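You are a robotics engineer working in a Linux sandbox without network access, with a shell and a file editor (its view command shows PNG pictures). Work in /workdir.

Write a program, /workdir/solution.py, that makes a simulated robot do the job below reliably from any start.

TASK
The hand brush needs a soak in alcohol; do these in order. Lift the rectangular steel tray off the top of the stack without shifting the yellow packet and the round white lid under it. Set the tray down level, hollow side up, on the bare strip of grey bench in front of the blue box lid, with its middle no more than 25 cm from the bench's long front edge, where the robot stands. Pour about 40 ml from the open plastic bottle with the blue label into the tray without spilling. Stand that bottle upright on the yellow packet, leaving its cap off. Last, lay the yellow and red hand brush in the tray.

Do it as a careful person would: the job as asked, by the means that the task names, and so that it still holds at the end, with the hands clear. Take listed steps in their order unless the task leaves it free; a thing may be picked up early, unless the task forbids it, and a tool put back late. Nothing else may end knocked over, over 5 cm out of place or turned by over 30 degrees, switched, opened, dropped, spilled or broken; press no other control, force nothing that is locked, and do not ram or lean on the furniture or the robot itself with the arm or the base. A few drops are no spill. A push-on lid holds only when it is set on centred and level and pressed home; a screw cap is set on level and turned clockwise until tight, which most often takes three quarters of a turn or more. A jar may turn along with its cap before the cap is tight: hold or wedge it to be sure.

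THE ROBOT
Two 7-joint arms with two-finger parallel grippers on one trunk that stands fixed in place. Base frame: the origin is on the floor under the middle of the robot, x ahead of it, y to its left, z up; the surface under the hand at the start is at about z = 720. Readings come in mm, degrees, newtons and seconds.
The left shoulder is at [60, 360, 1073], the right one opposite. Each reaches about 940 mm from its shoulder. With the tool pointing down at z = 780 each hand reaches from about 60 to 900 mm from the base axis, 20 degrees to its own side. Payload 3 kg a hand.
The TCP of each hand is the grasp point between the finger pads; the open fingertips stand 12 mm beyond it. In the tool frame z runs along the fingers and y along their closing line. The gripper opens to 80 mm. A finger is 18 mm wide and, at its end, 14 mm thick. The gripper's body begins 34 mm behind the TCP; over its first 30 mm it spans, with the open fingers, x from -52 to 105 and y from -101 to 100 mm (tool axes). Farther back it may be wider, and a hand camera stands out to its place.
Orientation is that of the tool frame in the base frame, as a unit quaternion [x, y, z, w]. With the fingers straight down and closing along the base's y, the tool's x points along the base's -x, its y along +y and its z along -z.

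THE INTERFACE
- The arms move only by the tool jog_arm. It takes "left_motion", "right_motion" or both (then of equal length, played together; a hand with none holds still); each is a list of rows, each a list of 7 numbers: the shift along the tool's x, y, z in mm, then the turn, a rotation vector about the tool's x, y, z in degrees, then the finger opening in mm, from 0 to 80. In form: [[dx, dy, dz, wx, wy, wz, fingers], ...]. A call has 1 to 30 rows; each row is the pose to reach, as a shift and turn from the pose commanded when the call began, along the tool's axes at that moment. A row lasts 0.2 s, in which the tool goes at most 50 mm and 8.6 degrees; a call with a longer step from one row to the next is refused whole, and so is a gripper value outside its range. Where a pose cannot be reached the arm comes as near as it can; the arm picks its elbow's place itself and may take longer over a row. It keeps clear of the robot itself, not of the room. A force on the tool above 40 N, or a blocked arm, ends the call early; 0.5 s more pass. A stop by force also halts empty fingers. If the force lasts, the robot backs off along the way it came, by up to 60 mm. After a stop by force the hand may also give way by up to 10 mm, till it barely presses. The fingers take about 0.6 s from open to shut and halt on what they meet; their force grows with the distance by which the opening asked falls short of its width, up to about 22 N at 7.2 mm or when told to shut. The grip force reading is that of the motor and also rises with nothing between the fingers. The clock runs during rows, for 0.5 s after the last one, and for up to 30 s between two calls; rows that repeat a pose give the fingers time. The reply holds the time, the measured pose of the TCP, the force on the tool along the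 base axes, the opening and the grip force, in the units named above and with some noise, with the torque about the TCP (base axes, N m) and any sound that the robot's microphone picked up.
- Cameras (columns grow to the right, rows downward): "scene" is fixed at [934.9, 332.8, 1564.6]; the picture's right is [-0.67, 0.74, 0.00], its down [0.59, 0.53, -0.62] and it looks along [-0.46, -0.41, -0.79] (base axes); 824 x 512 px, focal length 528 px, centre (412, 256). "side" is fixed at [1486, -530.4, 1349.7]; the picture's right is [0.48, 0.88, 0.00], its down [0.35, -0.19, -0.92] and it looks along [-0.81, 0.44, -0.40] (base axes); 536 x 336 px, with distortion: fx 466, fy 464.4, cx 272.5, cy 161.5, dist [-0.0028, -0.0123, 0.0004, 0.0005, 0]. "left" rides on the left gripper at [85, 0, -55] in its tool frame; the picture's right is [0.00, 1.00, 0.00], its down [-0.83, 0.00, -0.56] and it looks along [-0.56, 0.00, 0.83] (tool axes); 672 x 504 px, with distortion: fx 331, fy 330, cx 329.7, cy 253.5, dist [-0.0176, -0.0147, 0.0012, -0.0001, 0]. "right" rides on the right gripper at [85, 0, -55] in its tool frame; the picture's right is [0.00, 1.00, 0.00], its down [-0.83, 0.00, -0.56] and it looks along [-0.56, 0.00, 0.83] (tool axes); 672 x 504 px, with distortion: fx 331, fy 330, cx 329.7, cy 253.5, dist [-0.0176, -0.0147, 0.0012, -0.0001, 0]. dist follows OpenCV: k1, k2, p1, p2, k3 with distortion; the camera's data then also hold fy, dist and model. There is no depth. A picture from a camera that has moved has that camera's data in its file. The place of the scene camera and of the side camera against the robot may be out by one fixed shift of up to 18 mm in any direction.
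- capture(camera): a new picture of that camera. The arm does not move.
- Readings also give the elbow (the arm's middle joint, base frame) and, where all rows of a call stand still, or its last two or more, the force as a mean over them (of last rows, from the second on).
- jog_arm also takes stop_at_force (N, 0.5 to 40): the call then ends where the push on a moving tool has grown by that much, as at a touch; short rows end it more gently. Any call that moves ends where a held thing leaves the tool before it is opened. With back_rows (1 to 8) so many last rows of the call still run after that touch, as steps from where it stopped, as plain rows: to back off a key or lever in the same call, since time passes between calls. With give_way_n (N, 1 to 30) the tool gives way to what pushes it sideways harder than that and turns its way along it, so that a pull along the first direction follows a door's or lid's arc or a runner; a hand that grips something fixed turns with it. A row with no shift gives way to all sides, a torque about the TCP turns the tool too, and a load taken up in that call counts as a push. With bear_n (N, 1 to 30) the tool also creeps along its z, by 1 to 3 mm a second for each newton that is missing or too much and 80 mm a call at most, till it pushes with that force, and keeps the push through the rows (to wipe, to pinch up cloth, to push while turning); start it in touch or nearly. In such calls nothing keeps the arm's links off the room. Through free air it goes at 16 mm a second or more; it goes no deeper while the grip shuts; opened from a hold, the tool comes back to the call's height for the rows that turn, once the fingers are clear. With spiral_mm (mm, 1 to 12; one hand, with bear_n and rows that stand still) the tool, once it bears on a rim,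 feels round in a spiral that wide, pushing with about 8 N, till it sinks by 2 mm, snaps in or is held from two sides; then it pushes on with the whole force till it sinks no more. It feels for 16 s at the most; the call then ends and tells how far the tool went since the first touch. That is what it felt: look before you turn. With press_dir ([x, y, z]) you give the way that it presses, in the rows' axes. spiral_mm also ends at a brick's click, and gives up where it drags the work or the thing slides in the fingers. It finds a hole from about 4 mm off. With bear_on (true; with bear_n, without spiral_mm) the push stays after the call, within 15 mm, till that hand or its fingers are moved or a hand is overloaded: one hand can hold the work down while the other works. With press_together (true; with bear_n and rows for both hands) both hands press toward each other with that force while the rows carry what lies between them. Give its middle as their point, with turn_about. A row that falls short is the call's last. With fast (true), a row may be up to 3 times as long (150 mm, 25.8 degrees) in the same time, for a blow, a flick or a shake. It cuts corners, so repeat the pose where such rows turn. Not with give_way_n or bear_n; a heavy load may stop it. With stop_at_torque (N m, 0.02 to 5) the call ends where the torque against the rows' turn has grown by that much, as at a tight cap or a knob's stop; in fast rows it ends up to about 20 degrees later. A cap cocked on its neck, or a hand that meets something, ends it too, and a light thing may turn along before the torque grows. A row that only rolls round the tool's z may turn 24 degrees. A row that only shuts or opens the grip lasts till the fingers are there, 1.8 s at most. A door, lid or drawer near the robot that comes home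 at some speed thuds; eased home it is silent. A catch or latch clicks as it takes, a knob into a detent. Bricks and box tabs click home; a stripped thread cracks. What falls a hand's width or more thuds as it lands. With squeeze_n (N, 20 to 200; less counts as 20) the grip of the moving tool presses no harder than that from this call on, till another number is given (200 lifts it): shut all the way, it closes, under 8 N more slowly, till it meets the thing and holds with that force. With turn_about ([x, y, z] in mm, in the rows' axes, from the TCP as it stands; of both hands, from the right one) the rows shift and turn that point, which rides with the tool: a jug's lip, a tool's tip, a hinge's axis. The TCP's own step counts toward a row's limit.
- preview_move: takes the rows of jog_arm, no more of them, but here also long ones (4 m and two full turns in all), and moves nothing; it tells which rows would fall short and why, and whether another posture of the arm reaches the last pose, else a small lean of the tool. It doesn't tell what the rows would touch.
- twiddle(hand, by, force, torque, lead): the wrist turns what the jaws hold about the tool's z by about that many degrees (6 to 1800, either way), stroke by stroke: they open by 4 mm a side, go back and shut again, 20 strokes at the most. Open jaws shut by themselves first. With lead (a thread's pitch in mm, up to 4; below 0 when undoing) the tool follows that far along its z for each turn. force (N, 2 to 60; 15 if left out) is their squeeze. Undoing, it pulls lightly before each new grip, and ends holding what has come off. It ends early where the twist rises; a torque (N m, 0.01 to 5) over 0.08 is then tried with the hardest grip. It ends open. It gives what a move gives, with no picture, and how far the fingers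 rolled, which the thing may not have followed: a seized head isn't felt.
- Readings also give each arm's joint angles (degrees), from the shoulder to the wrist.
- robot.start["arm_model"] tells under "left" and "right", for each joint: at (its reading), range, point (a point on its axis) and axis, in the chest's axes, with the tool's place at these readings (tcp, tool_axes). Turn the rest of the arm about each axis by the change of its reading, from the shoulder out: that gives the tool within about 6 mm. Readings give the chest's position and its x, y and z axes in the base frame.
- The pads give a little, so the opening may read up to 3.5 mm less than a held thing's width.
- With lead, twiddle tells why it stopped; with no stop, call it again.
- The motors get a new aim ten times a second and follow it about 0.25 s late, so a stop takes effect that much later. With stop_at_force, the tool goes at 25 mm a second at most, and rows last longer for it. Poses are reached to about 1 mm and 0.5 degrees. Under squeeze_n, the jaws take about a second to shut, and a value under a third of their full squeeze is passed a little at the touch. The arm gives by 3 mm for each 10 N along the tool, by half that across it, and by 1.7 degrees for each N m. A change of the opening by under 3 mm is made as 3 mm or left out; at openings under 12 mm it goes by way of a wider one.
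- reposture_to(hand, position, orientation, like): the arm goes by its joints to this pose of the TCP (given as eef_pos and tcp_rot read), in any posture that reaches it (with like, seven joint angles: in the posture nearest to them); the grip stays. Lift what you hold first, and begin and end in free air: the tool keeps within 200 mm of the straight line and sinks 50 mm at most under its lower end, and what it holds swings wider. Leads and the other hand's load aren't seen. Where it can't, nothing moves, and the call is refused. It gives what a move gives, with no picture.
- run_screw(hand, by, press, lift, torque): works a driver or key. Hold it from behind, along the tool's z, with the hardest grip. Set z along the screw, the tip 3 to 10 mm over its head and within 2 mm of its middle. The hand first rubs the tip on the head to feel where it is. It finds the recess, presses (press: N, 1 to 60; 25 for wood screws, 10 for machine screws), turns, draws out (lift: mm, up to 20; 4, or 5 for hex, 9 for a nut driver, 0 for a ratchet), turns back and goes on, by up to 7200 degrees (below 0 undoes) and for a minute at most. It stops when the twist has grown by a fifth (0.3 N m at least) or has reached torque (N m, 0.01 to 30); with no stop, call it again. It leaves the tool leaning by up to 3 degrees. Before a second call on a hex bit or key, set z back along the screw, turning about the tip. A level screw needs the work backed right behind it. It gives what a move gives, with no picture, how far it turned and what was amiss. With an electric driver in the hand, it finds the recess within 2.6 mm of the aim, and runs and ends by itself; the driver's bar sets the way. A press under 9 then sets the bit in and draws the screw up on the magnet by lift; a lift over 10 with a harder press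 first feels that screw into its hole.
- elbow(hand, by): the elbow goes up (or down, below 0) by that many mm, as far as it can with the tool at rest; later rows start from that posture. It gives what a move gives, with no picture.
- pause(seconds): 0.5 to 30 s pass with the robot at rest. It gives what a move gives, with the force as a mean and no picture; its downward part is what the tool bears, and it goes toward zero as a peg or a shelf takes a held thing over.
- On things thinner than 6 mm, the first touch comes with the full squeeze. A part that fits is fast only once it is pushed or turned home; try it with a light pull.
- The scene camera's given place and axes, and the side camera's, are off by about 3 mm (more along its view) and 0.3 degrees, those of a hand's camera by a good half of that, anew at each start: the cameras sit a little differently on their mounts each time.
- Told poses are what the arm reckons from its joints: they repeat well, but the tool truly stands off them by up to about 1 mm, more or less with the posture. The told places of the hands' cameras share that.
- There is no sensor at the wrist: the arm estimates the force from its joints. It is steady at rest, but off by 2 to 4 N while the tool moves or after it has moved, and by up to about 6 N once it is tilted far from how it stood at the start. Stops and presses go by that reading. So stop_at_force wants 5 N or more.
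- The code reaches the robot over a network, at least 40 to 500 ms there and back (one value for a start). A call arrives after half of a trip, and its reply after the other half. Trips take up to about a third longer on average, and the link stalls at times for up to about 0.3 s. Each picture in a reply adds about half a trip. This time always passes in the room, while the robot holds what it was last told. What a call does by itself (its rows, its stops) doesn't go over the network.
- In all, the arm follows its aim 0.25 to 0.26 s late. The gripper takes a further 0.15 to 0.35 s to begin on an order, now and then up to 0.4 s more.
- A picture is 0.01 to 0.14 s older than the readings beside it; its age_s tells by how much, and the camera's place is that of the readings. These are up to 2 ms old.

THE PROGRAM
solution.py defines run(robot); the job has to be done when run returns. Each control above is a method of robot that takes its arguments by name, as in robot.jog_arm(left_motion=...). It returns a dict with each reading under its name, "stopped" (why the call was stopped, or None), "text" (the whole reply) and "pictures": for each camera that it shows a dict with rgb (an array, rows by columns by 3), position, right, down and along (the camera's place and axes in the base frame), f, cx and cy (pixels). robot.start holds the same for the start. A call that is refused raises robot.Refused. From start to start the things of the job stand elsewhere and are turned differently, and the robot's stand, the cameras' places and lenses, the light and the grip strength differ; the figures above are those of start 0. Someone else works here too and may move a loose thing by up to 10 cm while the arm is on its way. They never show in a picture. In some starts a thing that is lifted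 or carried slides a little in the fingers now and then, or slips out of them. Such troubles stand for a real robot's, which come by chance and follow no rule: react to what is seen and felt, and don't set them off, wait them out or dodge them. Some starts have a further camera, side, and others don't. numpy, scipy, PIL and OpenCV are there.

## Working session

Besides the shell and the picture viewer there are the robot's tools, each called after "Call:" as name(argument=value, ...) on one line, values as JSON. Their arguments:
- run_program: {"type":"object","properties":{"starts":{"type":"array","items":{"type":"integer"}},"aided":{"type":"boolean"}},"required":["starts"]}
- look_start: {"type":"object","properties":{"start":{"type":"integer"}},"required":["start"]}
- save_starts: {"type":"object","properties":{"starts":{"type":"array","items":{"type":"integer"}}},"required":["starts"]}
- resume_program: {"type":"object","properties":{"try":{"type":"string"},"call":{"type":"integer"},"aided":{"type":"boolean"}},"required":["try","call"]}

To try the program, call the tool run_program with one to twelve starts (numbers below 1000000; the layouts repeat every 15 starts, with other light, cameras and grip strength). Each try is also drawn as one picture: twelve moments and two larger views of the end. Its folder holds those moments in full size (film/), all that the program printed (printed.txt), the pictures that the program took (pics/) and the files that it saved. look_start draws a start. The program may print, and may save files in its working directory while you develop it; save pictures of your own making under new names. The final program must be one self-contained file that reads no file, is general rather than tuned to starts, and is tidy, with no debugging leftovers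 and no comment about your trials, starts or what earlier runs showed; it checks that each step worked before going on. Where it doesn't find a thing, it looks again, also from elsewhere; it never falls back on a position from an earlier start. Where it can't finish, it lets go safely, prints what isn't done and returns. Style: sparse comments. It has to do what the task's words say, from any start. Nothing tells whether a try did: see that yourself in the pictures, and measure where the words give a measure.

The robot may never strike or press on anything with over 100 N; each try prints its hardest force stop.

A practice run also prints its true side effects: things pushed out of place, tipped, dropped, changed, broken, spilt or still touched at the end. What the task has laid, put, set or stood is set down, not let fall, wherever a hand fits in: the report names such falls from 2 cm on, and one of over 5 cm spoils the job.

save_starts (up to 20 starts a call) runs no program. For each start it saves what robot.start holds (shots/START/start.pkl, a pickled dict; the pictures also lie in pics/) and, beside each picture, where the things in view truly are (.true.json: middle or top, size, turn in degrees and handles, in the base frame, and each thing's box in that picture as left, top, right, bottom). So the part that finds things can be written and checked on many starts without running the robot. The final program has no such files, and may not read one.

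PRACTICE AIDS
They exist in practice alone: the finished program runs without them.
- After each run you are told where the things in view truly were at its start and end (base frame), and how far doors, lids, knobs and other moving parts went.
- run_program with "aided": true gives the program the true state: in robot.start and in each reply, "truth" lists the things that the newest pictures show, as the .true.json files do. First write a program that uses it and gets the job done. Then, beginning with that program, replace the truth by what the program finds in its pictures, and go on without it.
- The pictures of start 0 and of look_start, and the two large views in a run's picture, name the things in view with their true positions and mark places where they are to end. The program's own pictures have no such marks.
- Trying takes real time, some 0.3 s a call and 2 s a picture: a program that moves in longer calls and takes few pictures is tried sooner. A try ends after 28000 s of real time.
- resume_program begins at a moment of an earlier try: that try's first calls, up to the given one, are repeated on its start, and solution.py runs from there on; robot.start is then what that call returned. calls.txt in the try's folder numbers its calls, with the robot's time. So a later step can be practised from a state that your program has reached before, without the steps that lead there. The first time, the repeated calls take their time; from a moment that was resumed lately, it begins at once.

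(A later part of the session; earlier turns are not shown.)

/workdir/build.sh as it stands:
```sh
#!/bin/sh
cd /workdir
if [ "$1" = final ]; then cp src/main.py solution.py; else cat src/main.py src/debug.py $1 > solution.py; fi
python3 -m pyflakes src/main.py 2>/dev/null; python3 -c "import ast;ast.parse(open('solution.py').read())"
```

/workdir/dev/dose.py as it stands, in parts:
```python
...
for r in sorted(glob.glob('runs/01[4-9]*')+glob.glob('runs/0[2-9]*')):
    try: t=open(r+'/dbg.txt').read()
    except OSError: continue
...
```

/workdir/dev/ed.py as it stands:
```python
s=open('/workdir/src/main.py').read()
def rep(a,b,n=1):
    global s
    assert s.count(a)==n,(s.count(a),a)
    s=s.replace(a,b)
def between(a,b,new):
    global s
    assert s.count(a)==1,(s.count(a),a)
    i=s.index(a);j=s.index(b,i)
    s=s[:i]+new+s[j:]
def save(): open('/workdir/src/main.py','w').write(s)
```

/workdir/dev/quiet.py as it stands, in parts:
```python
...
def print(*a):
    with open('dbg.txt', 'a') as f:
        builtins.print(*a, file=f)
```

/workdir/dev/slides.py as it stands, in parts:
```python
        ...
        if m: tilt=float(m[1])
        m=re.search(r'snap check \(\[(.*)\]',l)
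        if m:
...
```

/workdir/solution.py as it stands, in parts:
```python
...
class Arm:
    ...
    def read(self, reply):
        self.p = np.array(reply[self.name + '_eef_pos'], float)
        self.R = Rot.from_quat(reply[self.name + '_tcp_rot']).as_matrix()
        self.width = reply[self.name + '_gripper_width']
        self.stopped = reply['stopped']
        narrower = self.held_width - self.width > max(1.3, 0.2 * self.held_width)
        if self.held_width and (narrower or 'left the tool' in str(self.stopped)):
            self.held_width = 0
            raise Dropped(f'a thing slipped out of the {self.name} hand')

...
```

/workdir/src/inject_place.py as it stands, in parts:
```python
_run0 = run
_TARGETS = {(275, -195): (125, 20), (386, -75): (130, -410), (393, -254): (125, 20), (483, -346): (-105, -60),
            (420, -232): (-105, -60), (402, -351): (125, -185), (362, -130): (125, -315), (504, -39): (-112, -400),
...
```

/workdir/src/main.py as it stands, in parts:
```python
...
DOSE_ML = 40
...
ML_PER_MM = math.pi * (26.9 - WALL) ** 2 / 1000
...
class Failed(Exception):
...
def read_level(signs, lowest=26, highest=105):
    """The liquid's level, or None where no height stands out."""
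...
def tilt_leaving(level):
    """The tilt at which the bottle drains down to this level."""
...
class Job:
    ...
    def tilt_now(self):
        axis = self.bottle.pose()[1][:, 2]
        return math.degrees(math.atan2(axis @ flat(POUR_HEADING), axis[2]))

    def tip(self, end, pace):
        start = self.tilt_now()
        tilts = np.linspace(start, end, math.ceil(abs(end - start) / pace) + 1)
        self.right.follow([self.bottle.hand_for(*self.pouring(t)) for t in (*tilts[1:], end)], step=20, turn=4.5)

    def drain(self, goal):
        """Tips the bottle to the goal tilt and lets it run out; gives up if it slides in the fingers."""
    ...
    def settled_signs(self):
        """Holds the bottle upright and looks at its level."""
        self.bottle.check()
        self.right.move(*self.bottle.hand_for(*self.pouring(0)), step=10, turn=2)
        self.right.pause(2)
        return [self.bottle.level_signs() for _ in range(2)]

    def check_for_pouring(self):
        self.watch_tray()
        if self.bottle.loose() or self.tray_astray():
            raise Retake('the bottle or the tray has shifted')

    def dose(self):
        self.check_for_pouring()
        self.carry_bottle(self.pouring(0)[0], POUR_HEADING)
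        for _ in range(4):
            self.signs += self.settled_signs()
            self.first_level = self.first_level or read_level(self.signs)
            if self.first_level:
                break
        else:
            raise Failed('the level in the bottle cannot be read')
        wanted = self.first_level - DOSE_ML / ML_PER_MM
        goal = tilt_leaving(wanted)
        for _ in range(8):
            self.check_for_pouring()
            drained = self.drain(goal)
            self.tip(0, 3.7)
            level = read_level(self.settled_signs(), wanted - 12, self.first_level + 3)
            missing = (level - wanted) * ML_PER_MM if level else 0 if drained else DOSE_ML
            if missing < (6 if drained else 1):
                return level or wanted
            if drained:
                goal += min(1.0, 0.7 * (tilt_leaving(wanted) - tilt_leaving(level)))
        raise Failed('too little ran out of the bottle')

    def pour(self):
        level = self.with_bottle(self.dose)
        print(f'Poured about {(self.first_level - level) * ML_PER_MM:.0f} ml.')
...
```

Call:
run_program(starts=[90,91,92,93,94,95,96,97,98,99,100,101])

```text
start 90: the program ran to its end; ended at 197 s after 142 calls; force stops 0; side effects: none; picture: runs/033_start90/film.png
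truly, at the start (base frame, mm): steel dish for used swabs middle [380.0, 0.0, 771.0], turned -90.0 degrees; bench front top [378.0, 170.0, 720.0], turned -90.0 degrees; alcohol refill bottle middle [275.0, -195.0, 795.0], turned 88.0 degrees; yellow taped packet middle [380.0, 0.0, 747.0], turned -90.0 degrees; yellow hand brush middle [820.0, 62.0, 732.0], turned -73.0 degrees; blue screw cap middle [500.0, -250.0, 728.0], turned -90.0 degrees; white pail lid middle [380.0, 0.0, 726.0], turned -90.0 degrees; black right sandal middle [716.0, 259.0, 760.0], turned 136.0 degrees; pale blue toothbrush middle [715.0, 91.0, 727.0], turned 95.0 degrees; white wipe middle [775.0, -91.0, 750.0], its own corners [[769.0, -13.0, 747.0], [708.0, -155.0, 721.0], [822.0, -179.0, 720.0], [794.0, -19.0, 744.0]], 58% lying open; yellow tape roll middle [780.0, -48.0, 735.0], turned -50.0 degrees
truly, at the end (base frame, mm): steel dish for used swabs middle [402.0, 213.0, 729.0], turned -90.0 degrees; bench front top [378.0, 170.0, 720.0], turned -90.0 degrees; alcohol refill bottle middle [377.0, -1.0, 837.0], turned 85.0 degrees; yellow taped packet middle [380.0, 0.0, 747.0], turned -90.0 degrees; yellow hand brush middle [401.0, 235.0, 738.0], turned -90.0 degrees; blue screw cap middle [500.0, -250.0, 728.0], turned -90.0 degrees; cream brush cup middle [610.0, -570.0, 768.0], turned -90.0 degrees; black right sandal middle [716.0, 259.0, 760.0], turned 136.0 degrees
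truly, parts that move: steel pump dish slides from 0 (shut) to 6 (open) mm: -0 at the start, -0 to -0 on the way, -0 at the end
Poured about 43 ml.
All steps are done.

start 91: the program ran to its end; ended at 166 s after 133 calls; force stops 0; side effects: none; picture: runs/033_start91/film.png
truly, at the start (base frame, mm): steel dish for used swabs middle [430.0, 50.0, 771.0], turned -90.0 degrees; bench front top [428.0, 220.0, 720.0], turned -90.0 degrees; alcohol refill bottle middle [386.0, -75.0, 795.0], turned -88.0 degrees; yellow taped packet middle [430.0, 50.0, 747.0], turned -90.0 degrees; yellow hand brush middle [870.0, 112.0, 732.0], turned -73.0 degrees; blue screw cap middle [550.0, -200.0, 728.0], turned -90.0 degrees; black right sandal middle [766.0, 309.0, 760.0], turned 136.0 degrees; pale blue toothbrush middle [765.0, 141.0, 727.0], turned 95.0 degrees; white pail lid middle [430.0, 50.0, 726.0], turned -90.0 degrees
truly, at the end (base frame, mm): steel dish for used swabs middle [454.0, 264.0, 729.0], turned -90.0 degrees; bench front top [428.0, 220.0, 720.0], turned -90.0 degrees; alcohol refill bottle middle [430.0, 47.0, 837.0], turned -70.0 degrees; yellow taped packet middle [430.0, 50.0, 747.0], turned -90.0 degrees; yellow hand brush middle [454.0, 288.0, 738.0], turned -91.0 degrees; blue screw cap middle [550.0, -200.0, 728.0], turned -90.0 degrees; cream brush cup middle [660.0, -520.0, 768.0], turned -90.0 degrees; black right sandal middle [766.0, 309.0, 760.0], turned 136.0 degrees
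truly, parts that move: steel pump dish slides from 0 (shut) to 6 (open) mm: -0 at the start, -0 to -0 on the way, -0 at the end
Poured about 41 ml.
All steps are done.

start 92: the program ran to its end; ended at 147 s after 112 calls; force stops 0; side effects: none; picture: runs/033_start92/film.png
truly, at the start (base frame, mm): steel dish for used swabs middle [430.0, 50.0, 771.0], turned -90.0 degrees; bench front top [428.0, 220.0, 720.0], turned -90.0 degrees; alcohol refill bottle middle [393.0, -254.0, 795.0], turned 8.0 degrees; yellow taped packet middle [430.0, 50.0, 747.0], turned -90.0 degrees; yellow hand brush middle [870.0, 112.0, 732.0], turned -73.0 degrees; blue screw cap middle [550.0, -200.0, 728.0], turned -90.0 degrees; black right sandal middle [766.0, 309.0, 760.0], turned 136.0 degrees; pale blue toothbrush middle [765.0, 141.0, 727.0], turned 95.0 degrees; white wipe middle [825.0, -41.0, 750.0], its own corners [[820.0, 37.0, 747.0], [758.0, -105.0, 721.0], [872.0, -129.0, 720.0], [844.0, 31.0, 744.0]], 58% lying open; white pail lid middle [430.0, 50.0, 726.0], turned -90.0 degrees
truly, at the end (base frame, mm): steel dish for used swabs middle [456.0, 265.0, 729.0], turned -90.0 degrees; bench front top [428.0, 220.0, 720.0], turned -90.0 degrees; alcohol refill bottle middle [429.0, 45.0, 837.0], turned 20.0 degrees; yellow taped packet middle [430.0, 50.0, 747.0], turned -90.0 degrees; yellow hand brush middle [456.0, 288.0, 738.0], turned -91.0 degrees; blue screw cap middle [550.0, -200.0, 728.0], turned -90.0 degrees; cream brush cup middle [660.0, -520.0, 768.0], turned -90.0 degrees; black right sandal middle [766.0, 309.0, 760.0], turned 136.0 degrees
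truly, parts that move: steel pump dish slides from 0 (shut) to 6 (open) mm: -0 at the start, -0 to -0 on the way, -0 at the end
Poured about 42 ml.
All steps are done.

start 93: the program ran to its end; ended at 188 s after 118 calls; force stops 0; side effects: none; picture: runs/033_start93/film.png
truly, at the start (base frame, mm): steel dish for used swabs middle [380.0, 0.0, 771.0], turned -90.0 degrees; bench front top [378.0, 170.0, 720.0], turned -90.0 degrees; alcohol refill bottle middle [483.0, -346.0, 795.0], turned -1.0 degrees; yellow taped packet middle [380.0, 0.0, 747.0], turned -90.0 degrees; yellow hand brush middle [820.0, 62.0, 732.0], turned -73.0 degrees; blue screw cap middle [500.0, -250.0, 728.0], turned -90.0 degrees; black right sandal middle [716.0, 259.0, 760.0], turned 136.0 degrees; white wipe middle [775.0, -91.0, 750.0], its own corners [[769.0, -13.0, 747.0], [708.0, -155.0, 721.0], [822.0, -179.0, 720.0], [794.0, -19.0, 744.0]], 58% lying open; white pail lid middle [380.0, 0.0, 726.0], turned -90.0 degrees; pale blue toothbrush middle [715.0, 91.0, 727.0], turned 95.0 degrees; yellow tape roll middle [780.0, -48.0, 735.0], turned -50.0 degrees
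truly, at the end (base frame, mm): steel dish for used swabs middle [409.0, 214.0, 729.0], turned -91.0 degrees; bench front top [378.0, 170.0, 720.0], turned -90.0 degrees; alcohol refill bottle middle [379.0, -5.0, 837.0], turned 38.0 degrees; yellow taped packet middle [380.0, 0.0, 747.0], turned -90.0 degrees; yellow hand brush middle [409.0, 235.0, 737.0], turned -91.0 degrees; blue screw cap middle [500.0, -250.0, 728.0], turned -90.0 degrees; cream brush cup middle [610.0, -570.0, 768.0], turned -90.0 degrees; black right sandal middle [716.0, 259.0, 760.0], turned 136.0 degrees
truly, parts that move: steel pump dish slides from 0 (shut) to 6 (open) mm: -0 at the start, -0 to -0 on the way, -0 at the end
Poured about 44 ml.
All steps are done.

start 94: the program ran to its end; ended at 147 s after 108 calls; force stops 0; side effects: none; picture: runs/033_start94/film.png
truly, at the start (base frame, mm): steel dish for used swabs middle [380.0, 50.0, 771.0], turned -90.0 degrees; bench front top [378.0, 220.0, 720.0], turned -90.0 degrees; alcohol refill bottle middle [420.0, -232.0, 795.0], turned 78.0 degrees; yellow taped packet middle [380.0, 50.0, 747.0], turned -90.0 degrees; yellow hand brush middle [820.0, 112.0, 732.0], turned -73.0 degrees; black right sandal middle [716.0, 309.0, 760.0], turned 136.0 degrees; pale blue toothbrush middle [715.0, 141.0, 727.0], turned 95.0 degrees; blue screw cap middle [500.0, -200.0, 728.0], turned -90.0 degrees; cotton swab middle [868.0, 439.0, 747.0], turned -74.0 degrees; cotton swab middle [865.0, 445.0, 743.0], turned -99.0 degrees; cotton swab middle [867.0, 434.0, 741.0], turned -66.0 degrees; steel pump dish middle [930.0, 292.0, 815.0], slid to -0.0 (shut 0.0, open 6.0); cotton swab middle [870.0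, 444.0, 743.0], turned -99.0 degrees; cotton swab middle [876.0, 447.0, 746.0], turned -99.0 degrees; cotton swab middle [867.0, 449.0, 738.0], turned -112.0 degrees; cotton swab middle [875.0, 440.0, 741.0], turned -66.0 degrees
truly, at the end (base frame, mm): steel dish for used swabs middle [405.0, 264.0, 729.0], turned -90.0 degrees; bench front top [378.0, 220.0, 720.0], turned -90.0 degrees; alcohol refill bottle middle [379.0, 47.0, 837.0], turned 103.0 degrees; yellow taped packet middle [380.0, 50.0, 747.0], turned -90.0 degrees; yellow hand brush middle [404.0, 285.0, 738.0], turned -90.0 degrees; blue screw cap middle [500.0, -200.0, 728.0], turned -90.0 degrees; cream brush cup middle [610.0, -520.0, 768.0], turned -90.0 degrees; black right sandal middle [716.0, 309.0, 760.0], turned 136.0 degrees
truly, parts that move: steel pump dish slides from 0 (shut) to 6 (open) mm: -0 at the start, -0 to -0 on the way, -0 at the end
Poured about 41 ml.
All steps are done.

start 95: the program ran to its end; ended at 185 s after 122 calls; force stops 0; side effects: none; picture: runs/033_start95/film.png
truly, at the start (base frame, mm): steel dish for used swabs middle [380.0, 0.0, 771.0], turned -90.0 degrees; bench front top [378.0, 170.0, 720.0], turned -90.0 degrees; alcohol refill bottle middle [402.0, -351.0, 795.0], turned 105.0 degrees; yellow taped packet middle [380.0, 0.0, 747.0], turned -90.0 degrees; yellow hand brush middle [820.0, 62.0, 732.0], turned -73.0 degrees; blue screw cap middle [500.0, -250.0, 728.0], turned -90.0 degrees; black right sandal middle [716.0, 260.0, 760.0], turned 136.0 degrees; pale blue toothbrush middle [715.0, 91.0, 727.0], turned 95.0 degrees; white pail lid middle [380.0, 0.0, 726.0], turned -90.0 degrees;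 white wipe middle [775.0, -91.0, 750.0], its own corners [[770.0, -13.0, 747.0], [708.0, -155.0, 721.0], [822.0, -179.0, 720.0], [794.0, -19.0, 744.0]], 58% lying open; yellow tape roll middle [780.0, -48.0, 735.0], turned -50.0 degrees
truly, at the end (base frame, mm): steel dish for used swabs middle [403.0, 213.0, 729.0], turned -90.0 degrees; bench front top [378.0, 170.0, 720.0], turned -90.0 degrees; alcohol refill bottle middle [380.0, -3.0, 837.0], turned 136.0 degrees; yellow taped packet middle [380.0, 0.0, 747.0], turned -90.0 degrees; yellow hand brush middle [403.0, 238.0, 738.0], turned -91.0 degrees; blue screw cap middle [500.0, -250.0, 728.0], turned -90.0 degrees; cream brush cup middle [610.0, -570.0, 768.0], turned -90.0 degrees; black right sandal middle [716.0, 260.0, 760.0], turned 136.0 degrees
truly, parts that move: steel pump dish slides from 0 (shut) to 6 (open) mm: -0 at the start, -0 to -0 on the way, -0 at the end
Poured about 50 ml.
All steps are done.

start 96: the program ran to its end; ended at 158 s after 110 calls; force stops 0; side effects: none; picture: runs/033_start96/film.png
truly, at the start (base frame, mm): steel dish for used swabs middle [380.0, 0.0, 771.0], turned -90.0 degrees; bench front top [378.0, 170.0, 720.0], turned -90.0 degrees; alcohol refill bottle middle [362.0, -130.0, 795.0], turned 14.0 degrees; yellow taped packet middle [380.0, 0.0, 747.0], turned -90.0 degrees; yellow hand brush middle [820.0, 62.0, 732.0], turned -73.0 degrees; black right sandal middle [716.0, 259.0, 760.0], turned 136.0 degrees; blue screw cap middle [500.0, -250.0, 728.0], turned -90.0 degrees; pale blue toothbrush middle [715.0, 91.0, 727.0], turned 95.0 degrees; cotton swab middle [868.0, 389.0, 747.0], turned -74.0 degrees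; cotton swab middle [865.0, 395.0, 743.0], turned -99.0 degrees; cotton swab middle [867.0, 384.0, 741.0], turned -66.0 degrees; cotton swab middle [870.0, 394.0, 743.0], turned -99.0 degrees; cotton swab middle [871.0, 386.0, 741.0], turned -66.0 degrees; steel pump dish middle [930.0, 242.0, 815.0], slid to -0.0 (shut 0.0, open 6.0); cotton swab middle [867.0, 399.0, 738.0], turned -112.0 degrees; cotton swab middle [871.0, 380.0, 735.0], turned -51.0 degrees
truly, at the end (base frame, mm): steel dish for used swabs middle [405.0, 214.0, 729.0], turned -90.0 degrees; bench front top [378.0, 170.0, 720.0], turned -90.0 degrees; alcohol refill bottle middle [379.0, -2.0, 837.0], turned 33.0 degrees; yellow taped packet middle [380.0, 0.0, 747.0], turned -90.0 degrees; yellow hand brush middle [405.0, 237.0, 738.0], turned -90.0 degrees; blue screw cap middle [500.0, -250.0, 728.0], turned -90.0 degrees; cream brush cup middle [610.0, -570.0, 768.0], turned -90.0 degrees; black right sandal middle [716.0, 259.0, 760.0], turned 136.0 degrees
truly, parts that move: steel pump dish slides from 0 (shut) to 6 (open) mm: -0 at the start, -0 to -0 on the way, -0 at the end
Poured about 40 ml.
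All steps are done.

start 97: the program ran to its end; ended at 174 s after 124 calls; force stops 0; side effects: none; picture: runs/033_start97/film.png
truly, at the start (base frame, mm): steel dish for used swabs middle [380.0, 0.0, 771.0], turned -90.0 degrees; bench front top [378.0, 170.0, 720.0], turned -90.0 degrees; alcohol refill bottle middle [504.0, -39.0, 795.0], turned -101.0 degrees; yellow taped packet middle [380.0, 0.0, 747.0], turned -90.0 degrees; yellow hand brush middle [820.0, 62.0, 732.0], turned -73.0 degrees; blue screw cap middle [500.0, -250.0, 728.0], turned -90.0 degrees; black right sandal middle [716.0, 259.0, 760.0], turned 136.0 degrees; white wipe middle [775.0, -91.0, 750.0], its own corners [[769.0, -13.0, 747.0], [708.0, -155.0, 721.0], [822.0, -179.0, 720.0], [794.0, -19.0, 744.0]], 58% lying open; white pail lid middle [380.0, 0.0, 726.0], turned -90.0 degrees; pale blue toothbrush middle [715.0, 91.0, 727.0], turned 95.0 degrees
truly, at the end (base frame, mm): steel dish for used swabs middle [403.0, 215.0, 729.0], turned -90.0 degrees; bench front top [378.0, 170.0, 720.0], turned -90.0 degrees; alcohol refill bottle middle [380.0, -1.0, 837.0], turned -57.0 degrees; yellow taped packet middle [380.0, 0.0, 747.0], turned -90.0 degrees; yellow hand brush middle [402.0, 235.0, 737.0], turned -91.0 degrees; blue screw cap middle [500.0, -250.0, 728.0], turned -90.0 degrees; cream brush cup middle [610.0, -570.0, 768.0], turned -90.0 degrees; black right sandal middle [716.0, 259.0, 760.0], turned 136.0 degrees
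truly, parts that move: steel pump dish slides from 0 (shut) to 6 (open) mm: -0 at the start, -0 to -0 on the way, -0 at the end
Poured about 40 ml.
All steps are done.

start 98: the program ran to its end; ended at 174 s after 110 calls; force stops 0; side effects: none; picture: runs/033_start98/film.png
truly, at the start (base frame, mm): steel dish for used swabs middle [430.0, 50.0, 771.0], turned -90.0 degrees; bench front top [428.0, 220.0, 720.0], turned -90.0 degrees; alcohol refill bottle middle [383.0, -257.0, 795.0], turned 8.0 degrees; yellow taped packet middle [430.0, 50.0, 747.0], turned -90.0 degrees; yellow hand brush middle [870.0, 112.0, 732.0], turned -73.0 degrees; black right sandal middle [766.0, 309.0, 760.0], turned 136.0 degrees; blue screw cap middle [550.0, -200.0, 728.0], turned -90.0 degrees; pale blue toothbrush middle [765.0, 141.0, 727.0], turned 95.0 degrees; white pail lid middle [430.0, 50.0, 726.0], turned -90.0 degrees; steel pump dish middle [980.0, 292.0, 815.0], slid to -0.0 (shut 0.0, open 6.0)
truly, at the end (base frame, mm): steel dish for used swabs middle [449.0, 265.0, 729.0], turned -90.0 degrees; bench front top [428.0, 220.0, 720.0], turned -90.0 degrees; alcohol refill bottle middle [429.0, 44.0, 837.0], turned 18.0 degrees; yellow taped packet middle [430.0, 50.0, 747.0], turned -90.0 degrees; yellow hand brush middle [447.0, 286.0, 738.0], turned -90.0 degrees; blue screw cap middle [550.0, -200.0, 728.0], turned -90.0 degrees; cream brush cup middle [660.0, -520.0, 768.0], turned -90.0 degrees; black right sandal middle [766.0, 309.0, 760.0], turned 136.0 degrees
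truly, parts that move: steel pump dish slides from 0 (shut) to 6 (open) mm: -0 at the start, -0 to -0 on the way, -0 at the end
Poured about 47 ml.
All steps are done.

start 99: the program ran to its end; ended at 164 s after 112 calls; force stops 0; side effects: none; picture: runs/033_start99/film.png
truly, at the start (base frame, mm): steel dish for used swabs middle [430.0, 50.0, 771.0], turned -90.0 degrees; bench front top [428.0, 220.0, 720.0], turned -90.0 degrees; alcohol refill bottle middle [387.0, -306.0, 795.0], turned 5.0 degrees; yellow taped packet middle [430.0, 50.0, 747.0], turned -90.0 degrees; yellow hand brush middle [870.0, 112.0, 732.0], turned -73.0 degrees; blue screw cap middle [550.0, -200.0, 728.0], turned -90.0 degrees; black right sandal middle [766.0, 310.0, 760.0], turned 136.0 degrees; pale blue toothbrush middle [765.0, 141.0, 727.0], turned 95.0 degrees; white pail lid middle [430.0, 50.0, 726.0], turned -90.0 degrees
truly, at the end (base frame, mm): steel dish for used swabs middle [455.0, 265.0, 729.0], turned -90.0 degrees; bench front top [428.0, 220.0, 720.0], turned -90.0 degrees; alcohol refill bottle middle [433.0, 44.0, 837.0], turned 15.0 degrees; yellow taped packet middle [430.0, 50.0, 747.0], turned -90.0 degrees; yellow hand brush middle [456.0, 289.0, 738.0], turned -91.0 degrees; blue screw cap middle [550.0, -200.0, 728.0], turned -90.0 degrees; cream brush cup middle [660.0, -520.0, 768.0], turned -90.0 degrees; black right sandal middle [766.0, 310.0, 760.0], turned 136.0 degrees
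truly, parts that move: steel pump dish slides from 0 (shut) to 6 (open) mm: -0 at the start, -0 to -0 on the way, -0 at the end
Poured about 42 ml.
All steps are done.

start 100: the program ran to its end; ended at 159 s after 108 calls; force stops 0; side effects: none; picture: runs/033_start100/film.png
truly, at the start (base frame, mm): steel dish for used swabs middle [380.0, 0.0, 771.0], turned -90.0 degrees; bench front top [378.0, 170.0, 720.0], turned -90.0 degrees; alcohol refill bottle middle [469.0, -382.0, 795.0], turned -85.0 degrees; yellow taped packet middle [380.0, 0.0, 747.0], turned -90.0 degrees; yellow hand brush middle [820.0, 62.0, 732.0], turned -73.0 degrees; blue screw cap middle [500.0, -250.0, 728.0], turned -90.0 degrees; black right sandal middle [716.0, 260.0, 760.0], turned 136.0 degrees; pale blue toothbrush middle [715.0, 91.0, 727.0], turned 95.0 degrees; white pail lid middle [380.0, 0.0, 726.0], turned -90.0 degrees
truly, at the end (base frame, mm): steel dish for used swabs middle [405.0, 214.0, 729.0], turned -90.0 degrees; bench front top [378.0, 170.0, 720.0], turned -90.0 degrees; alcohol refill bottle middle [379.0, 3.0, 837.0], turned -50.0 degrees; yellow taped packet middle [380.0, 0.0, 747.0], turned -90.0 degrees; yellow hand brush middle [404.0, 239.0, 738.0], turned -90.0 degrees; blue screw cap middle [500.0, -250.0, 728.0], turned -90.0 degrees; cream brush cup middle [610.0, -570.0, 768.0], turned -90.0 degrees; black right sandal middle [716.0, 260.0, 760.0], turned 136.0 degrees
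truly, parts that move: steel pump dish slides from 0 (shut) to 6 (open) mm: -0 at the start, -0 to -0 on the way, -0 at the end
Poured about 39 ml.
All steps are done.

start 101: the program ran to its end; ended at 199 s after 111 calls; force stops 0; side effects: none; picture: runs/033_start101/film.png
truly, at the start (base frame, mm): steel dish for used swabs middle [380.0, 0.0, 771.0], turned -90.0 degrees; bench front top [378.0, 170.0, 720.0], turned -90.0 degrees; alcohol refill bottle middle [287.0, -350.0, 795.0], turned 156.0 degrees; yellow taped packet middle [380.0, 0.0, 747.0], turned -90.0 degrees; yellow hand brush middle [820.0, 62.0, 732.0], turned -73.0 degrees; black right sandal middle [716.0, 259.0, 760.0], turned 136.0 degrees; steel pump dish middle [930.0, 242.0, 815.0], slid to -0.0 (shut 0.0, open 6.0); pale blue toothbrush middle [715.0, 91.0, 727.0], turned 95.0 degrees; steel pump collar middle [930.0, 242.0, 768.0], turned -81.0 degrees; cotton swab middle [868.0, 389.0, 747.0], turned -74.0 degrees; cotton swab middle [867.0, 384.0, 741.0], turned -66.0 degrees; cotton swab middle [865.0, 395.0, 743.0], turned -99.0 degrees; cotton swab middle [870.0, 394.0, 743.0], turned -99.0 degrees; cotton swab middle [876.0, 397.0, 746.0], turned -99.0 degrees; cotton swab middle [871.0, 380.0, 735.0], turned -51.0 degrees; cotton swab middle [875.0, 390.0, 741.0], turned -66.0 degrees
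truly, at the end (base frame, mm): steel dish for used swabs middle [403.0, 211.0, 729.0], turned -90.0 degrees; bench front top [378.0, 170.0, 720.0], turned -90.0 degrees; alcohol refill bottle middle [377.0, -5.0, 837.0], turned 160.0 degrees; yellow taped packet middle [380.0, 0.0, 747.0], turned -90.0 degrees; yellow hand brush middle [401.0, 235.0, 738.0], turned -90.0 degrees; blue screw cap middle [500.0, -250.0, 728.0], turned -90.0 degrees; cream brush cup middle [610.0, -570.0, 768.0], turned -90.0 degrees; black right sandal middle [716.0, 259.0, 760.0], turned 136.0 degrees
truly, parts that move: steel pump dish slides from 0 (shut) to 6 (open) mm: -0 at the start, -0 to -0 on the way, -0 at the end
Poured about 45 ml.
All steps are done.
```

```bash
cd /workdir; for s in 95 98; do echo "== $s"; awk '{printf "%s%s ", ($4=="capture"?"c":$4=="jog_arm"?"j":$4=="reposture_to"?"R":"P"), (NR%20==0?"["$1":"$2"s]":"")}' runs/033_start$s/calls.txt | tr -d ' '; echo; done; ./build.sh
```

```text
== 95
RRccRRccjccjjcjjjjjj[20:33.2s]jjjjcjjcjcjcjcjcjccj[40:57.1s]jccjcjPcccjccjcjcjcj[60:88.4s]PcccjccjcjcjcjcjcjcP[80:118.0s]cjcjPccjccjcjjjcjcjc[100:143.4s]jcRcRcjcjcjjjjjjjjjj[120:181.4s]cj
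== 98
RRccRRccjccjjcjjjjjj[20:37.1s]jjjjcjjcjcjcjcjcjccj[40:61.6s]jccjcjPcccjccjcjcjcj[60:92.1s]cjcjcjcPcjcjPccjccjc[80:121.6s]jjjcjcjcjcRcRcjcjcjj[100:153.5s]jjjjjjjjcj
```

Call:
run_program(starts=[95,98])

```text
start 95: the program ran to its end; ended at 165 s after 111 calls; force stops 0; side effects: none; picture: runs/034_start95/film.png
truly, at the start (base frame, mm): steel dish for used swabs middle [380.0, 0.0, 771.0], turned -90.0 degrees; bench front top [378.0, 170.0, 720.0], turned -90.0 degrees; alcohol refill bottle middle [402.0, -351.0, 795.0], turned 105.0 degrees; yellow taped packet middle [380.0, 0.0, 747.0], turned -90.0 degrees; yellow hand brush middle [820.0, 62.0, 732.0], turned -73.0 degrees; blue screw cap middle [500.0, -250.0, 728.0], turned -90.0 degrees; black right sandal middle [716.0, 260.0, 760.0], turned 136.0 degrees; pale blue toothbrush middle [715.0, 91.0, 727.0], turned 95.0 degrees; white pail lid middle [380.0, 0.0, 726.0], turned -90.0 degrees; white wipe middle [775.0, -91.0, 750.0], its own corners [[770.0, -13.0, 747.0], [708.0, -155.0, 721.0], [822.0, -179.0, 720.0], [794.0, -19.0, 744.0]], 58% lying open; yellow tape roll middle [780.0, -48.0, 735.0], turned -50.0 degrees
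truly, at the end (base frame, mm): steel dish for used swabs middle [402.0, 212.0, 729.0], turned -90.0 degrees; bench front top [378.0, 170.0, 720.0], turned -90.0 degrees; alcohol refill bottle middle [378.0, -3.0, 837.0], turned 128.0 degrees; yellow taped packet middle [380.0, 0.0, 747.0], turned -90.0 degrees; yellow hand brush middle [402.0, 235.0, 738.0], turned -91.0 degrees; blue screw cap middle [500.0, -250.0, 728.0], turned -90.0 degrees; cream brush cup middle [610.0, -570.0, 768.0], turned -90.0 degrees; black right sandal middle [716.0, 260.0, 760.0], turned 136.0 degrees
truly, parts that move: steel pump dish slides from 0 (shut) to 6 (open) mm: -0 at the start, -0 to -0 on the way, -0 at the end
Poured about 40 ml.
All steps are done.

start 98: the program ran to its end; ended at 171 s after 110 calls; force stops 0; side effects: none; picture: runs/034_start98/film.png
truly, at the start (base frame, mm): steel dish for used swabs middle [430.0, 50.0, 771.0], turned -90.0 degrees; bench front top [428.0, 220.0, 720.0], turned -90.0 degrees; alcohol refill bottle middle [383.0, -257.0, 795.0], turned 8.0 degrees; yellow taped packet middle [430.0, 50.0, 747.0], turned -90.0 degrees; yellow hand brush middle [870.0, 112.0, 732.0], turned -73.0 degrees; black right sandal middle [766.0, 309.0, 760.0], turned 136.0 degrees; blue screw cap middle [550.0, -200.0, 728.0], turned -90.0 degrees; pale blue toothbrush middle [765.0, 141.0, 727.0], turned 95.0 degrees; white pail lid middle [430.0, 50.0, 726.0], turned -90.0 degrees; steel pump dish middle [980.0, 292.0, 815.0], slid to -0.0 (shut 0.0, open 6.0)
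truly, at the end (base frame, mm): steel dish for used swabs middle [451.0, 262.0, 729.0], turned -90.0 degrees; bench front top [428.0, 220.0, 720.0], turned -90.0 degrees; alcohol refill bottle middle [428.0, 48.0, 837.0], turned 18.0 degrees; yellow taped packet middle [430.0, 50.0, 747.0], turned -90.0 degrees; yellow hand brush middle [449.0, 283.0, 738.0], turned -90.0 degrees; blue screw cap middle [550.0, -200.0, 728.0], turned -90.0 degrees; cream brush cup middle [660.0, -520.0, 768.0], turned -90.0 degrees; black right sandal middle [766.0, 309.0, 760.0], turned 136.0 degrees
truly, parts that move: steel pump dish slides from 0 (shut) to 6 (open) mm: -0 at the start, -0 to -0 on the way, -0 at the end
Poured about 42 ml.
All steps are done.
```

```bash
cd /workdir; cat > dev/slides2.py <<'E'
import re,glob,numpy as np
for r in sorted(glob.glob('runs/0[0-3]*')):
    try: L=open(r+'/dbg.txt').read().splitlines(); sol=open(r+'/solution.py').read()
    except OSError: continue
    if 'inject' in sol or '_run0' in sol and '_TARGETS' not in sol or 'snap check' not in '\n'.join(L): continue
    out=[];prev=None;t=t0=0;who='';tl='';dist=0;p0=None;n=0
    for l in L:
        m=re.match(r'(\d+) r (\S+) \[(.*?)\].*w=(\S+)(.*)',l)
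        if m:
            t=int(m.group(1));who=m.group(2);p=np.array(eval(m.group(3)))
            if p0 is not None: dist+=np.linalg.norm(p-p0)
            p0=p
            if 'left the' in m.group(5): out.append('DROP@%ds/%dmm'%(t-t0,dist))
        if 'approach_bottle True' in l: prev=np.zeros(5);t0=t;dist=0;out.append('|');tl=''
        m=re.search(r'tilt (\S+) .*-> (\S+)',l)
        if m: tl='%.0f>%.0f'%(float(m.group(1)),float(m.group(2)))
        m=re.search(r'snap check \(\[(.*?)\], (\S+)\)',l)
        if m and float(m.group(2))>0.24 and prev is not None:
            s=np.array(eval(m.group(1)))
            if np.linalg.norm(s[:3]-prev[:3])>1.2: out.append('%s%s@%ds/%dmm(%.0fmm,%+.1f°)'%(who[:7],tl if who in('tip','pause') else '',t-t0,dist,np.linalg.norm(s[:3]-prev[:3]),s[3]-prev[3]))
            prev=s
    if any(o!='|' for o in out): print(r[5:].replace('_start',':'),' '.join(out))
    else: print('.',end='')
E
python3 dev/slides2.py
```

```text
008:20 | _read2@11s/615mm(8mm,-6.3°) _read2@49s/738mm(1mm,+0.9°) _read2@64s/843mm(1mm,-0.4°)
008:21 | DROP@3s/66mm
010:20 | tip@27s/696mm(6mm,+3.0°) tip@34s/713mm(3mm,+0.4°) tip@40s/720mm(4mm,-1.2°) tip@60s/833mm(1mm,+0.6°)
010:21 | tip@30s/506mm(2mm,+1.6°) tip@52s/617mm(2mm,+0.0°)
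010:22 | dose@11s/314mm(8mm,-3.2°)
010:23 | tip@61s/797mm(1mm,+0.5°) carry_b@70s/1006mm(1mm,-0.1°)
.013:20 | dose@11s/613mm(4mm,-2.9°)
...013:26 | set_fin@0s/0mm(2mm,-0.0°) dose@9s/629mm(3mm,-0.2°)
013:27 | set_fin@0s/0mm(1mm,+0.2°)
013:29 | carry_b@51s/1036mm(2mm,-0.5°)
.015:31 | DROP@4s/66mm |
.015:33 | set_fin@0s/0mm(2mm,-0.2°) dose@9s/614mm(8mm,-2.9°) tip66>78@22s/720mm(2mm,+1.8°)
015:34 | dose@8s/543mm(4mm,-2.6°) carry_b@46s/963mm(4mm,+1.7°)
015:35 | dose@11s/615mm(7mm,-3.9°)
.015:37 | set_fin@0s/0mm(1mm,+0.1°) dose@7s/315mm(20mm,+0.3°) tip50>66@18s/420mm(3mm,+3.3°) tip63>0@22s/504mm(3mm,+2.3°) tip85>0@50s/745mm(3mm,+3.2°) tip50>66@60s/834mm(7mm,+7.7°) tip-0>50@83s/1106mm(6mm,+6.1°) tip44>0@86s/1169mm(4mm,-0.2°) tip0>50@94s/1233mm(4mm,+0.2°) tip50>0@97s/1297mm(4mm,-0.1°) tip50>66@108s/1391mm(5mm,+0.6°) tip67>0@112s/1484mm(5mm,+0.4°) tip-0>50@120s/1551mm(4mm,+0.1°) tip50>0@123s/1613mm(4mm,-0.2°) carry_b@130s/1869mm(7mm,+2.6°)
.015:39 | dose@11s/627mm(4mm,-1.8°)
015:40 | set_fin@0s/0mm(2mm,+0.2°)
015:41 | set_fin@0s/0mm(2mm,+0.0°)
.016:37 | set_fin@0s/0mm(2mm,+0.1°) tip86>0@40s/434mm(2mm,+2.4°)
028:54 | set_fin@0s/0mm(2mm,-0.3°)
028:55 | carry_b@49s/944mm(5mm,-4.1°) set_bot@50s/949mm(3mm,-2.7°)
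028:56 | set_fin@0s/0mm(2mm,-0.0°)
.028:58 | carry_b@50s/965mm(2mm,-0.1°)
.........029:68 | carry_b@10s/506mm(4mm,-2.9°)
....029:73 | take_bo@5s/56mm(13mm,+0.1°) |
029:74 | set_fin@0s/0mm(1mm,+0.1°)
..029:77 | tip84>0@41s/708mm(3mm,-0.8°)
..030:12 | set_fin@0s/0mm(2mm,+0.2°)
030:14 | carry_b@11s/376mm(2mm,+0.5°)
..030:5 | set_fin@0s/0mm(2mm,+0.1°) take_bo@3s/57mm(5mm,-3.6°) tip87>0@42s/590mm(3mm,-0.3°)
030:6 | set_fin@0s/0mm(2mm,-0.0°)
030:9 | tip51>67@18s/199mm(5mm,+3.3°) tip63>0@22s/281mm(4mm,+0.4°) set_bot@32s/385mm(2mm,-2.5°) | take_bo@3s/56mm(40mm,-0.2°) |
031:1 | take_bo@3s/55mm(15mm,-0.1°) | tip83>0@47s/793mm(4mm,-3.5°)
031:11 | set_fin@0s/0mm(3mm,-0.1°) take_bo@3s/58mm(1mm,-0.3°)
.031:19 | set_fin@0s/0mm(1mm,+0.4°) carry_b@10s/330mm(2mm,+0.5°)
..034:95 | carry_b@10s/532mm(3mm,-2.1°) carry_b@55s/903mm(4mm,-4.0°)
.
```

```bash
cd /workdir; python3 - <<'E'
exec(open('/workdir/dev/ed.py').read())
rep("""        wanted = self.first_level - DOSE_ML / ML_PER_MM
        goal = tilt_leaving(wanted)
        for _ in range(8):
            self.check_for_pouring()
            drained = self.drain(goal)
            self.tip(0, 3.7)
            level = read_level(self.settled_signs(), wanted - 12, self.first_level + 3)
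            missing = (level - wanted) * ML_PER_MM if level else 0 if drained else DOSE_ML
            if missing < (6 if drained else 1):
                return level or wanted
            if drained:
                goal += min(1.0, 0.7 * (tilt_leaving(wanted) - tilt_leaving(level)))
        raise Failed('too little ran out of the bottle')
""","""        wanted = self.first_level - DOSE_ML / ML_PER_MM
        pours, trim = 0, 0
        for _ in range(12):
            self.check_for_pouring()
            # The first pour stops short and shows how far the reckoned tilt is off.
            drained = self.drain(tilt_leaving(wanted if pours else wanted + 5) + trim)
            reached = self.tilt_now()
            self.tip(0, 3.7)
            level = read_level(self.settled_signs(), wanted - 12, self.first_level + 3)
            pours += drained
            if level and (level - wanted) * ML_PER_MM < (2, 3, 5, 10)[min(pours, 3)] or not level and pours > 1:
                return level or wanted
            if drained and level:
                trim = np.clip(0.85 * (reached - tilt_leaving(level)), -1.2, 1.2)
        raise Failed('too little ran out of the bottle')
""")
save()
E
./build.sh; cat dev/sum.py
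```

```text
import sys,re,glob
for r in sorted(sum([glob.glob(a) for a in sys.argv[1:]],[]),key=lambda r:(r.split('_')[0],int(r.split('start')[1]))):
    try: t=open(r+'/dbg.txt').read()
    except OSError: continue
    lv=re.findall(r'read_level (\S+)',t);fin=re.findall(r'FINAL LEVEL (\S+)',t)
    tips=re.findall(r'tilt (\S+) hand (\S+) slide (\S+) -> 0.00',t)
    first=[l for l in lv if l!='None'][:1]
    ml=(float(first[0])-float(fin[-1]))*2.067 if first and fin and fin[-1]!='None' else float('nan')
    print(r.split('/')[-1],'ml %.0f'%ml,'levels',','.join(lv),'goal',re.findall(r'tilt_leaving (\S+)',t)[:1],'tips',[(a,c) for a,b,c in tips],
      'tries t%d b%d br%d'%tuple(len(re.findall('> '+k,t)) for k in('carry_tray','approach_bottle','take_brush')),'drops',t.count('left the tool'),'bw',re.findall(r' l (?:carry_brush|lower) .* w=([1-9]\d\.\d)',t)[::4])
```

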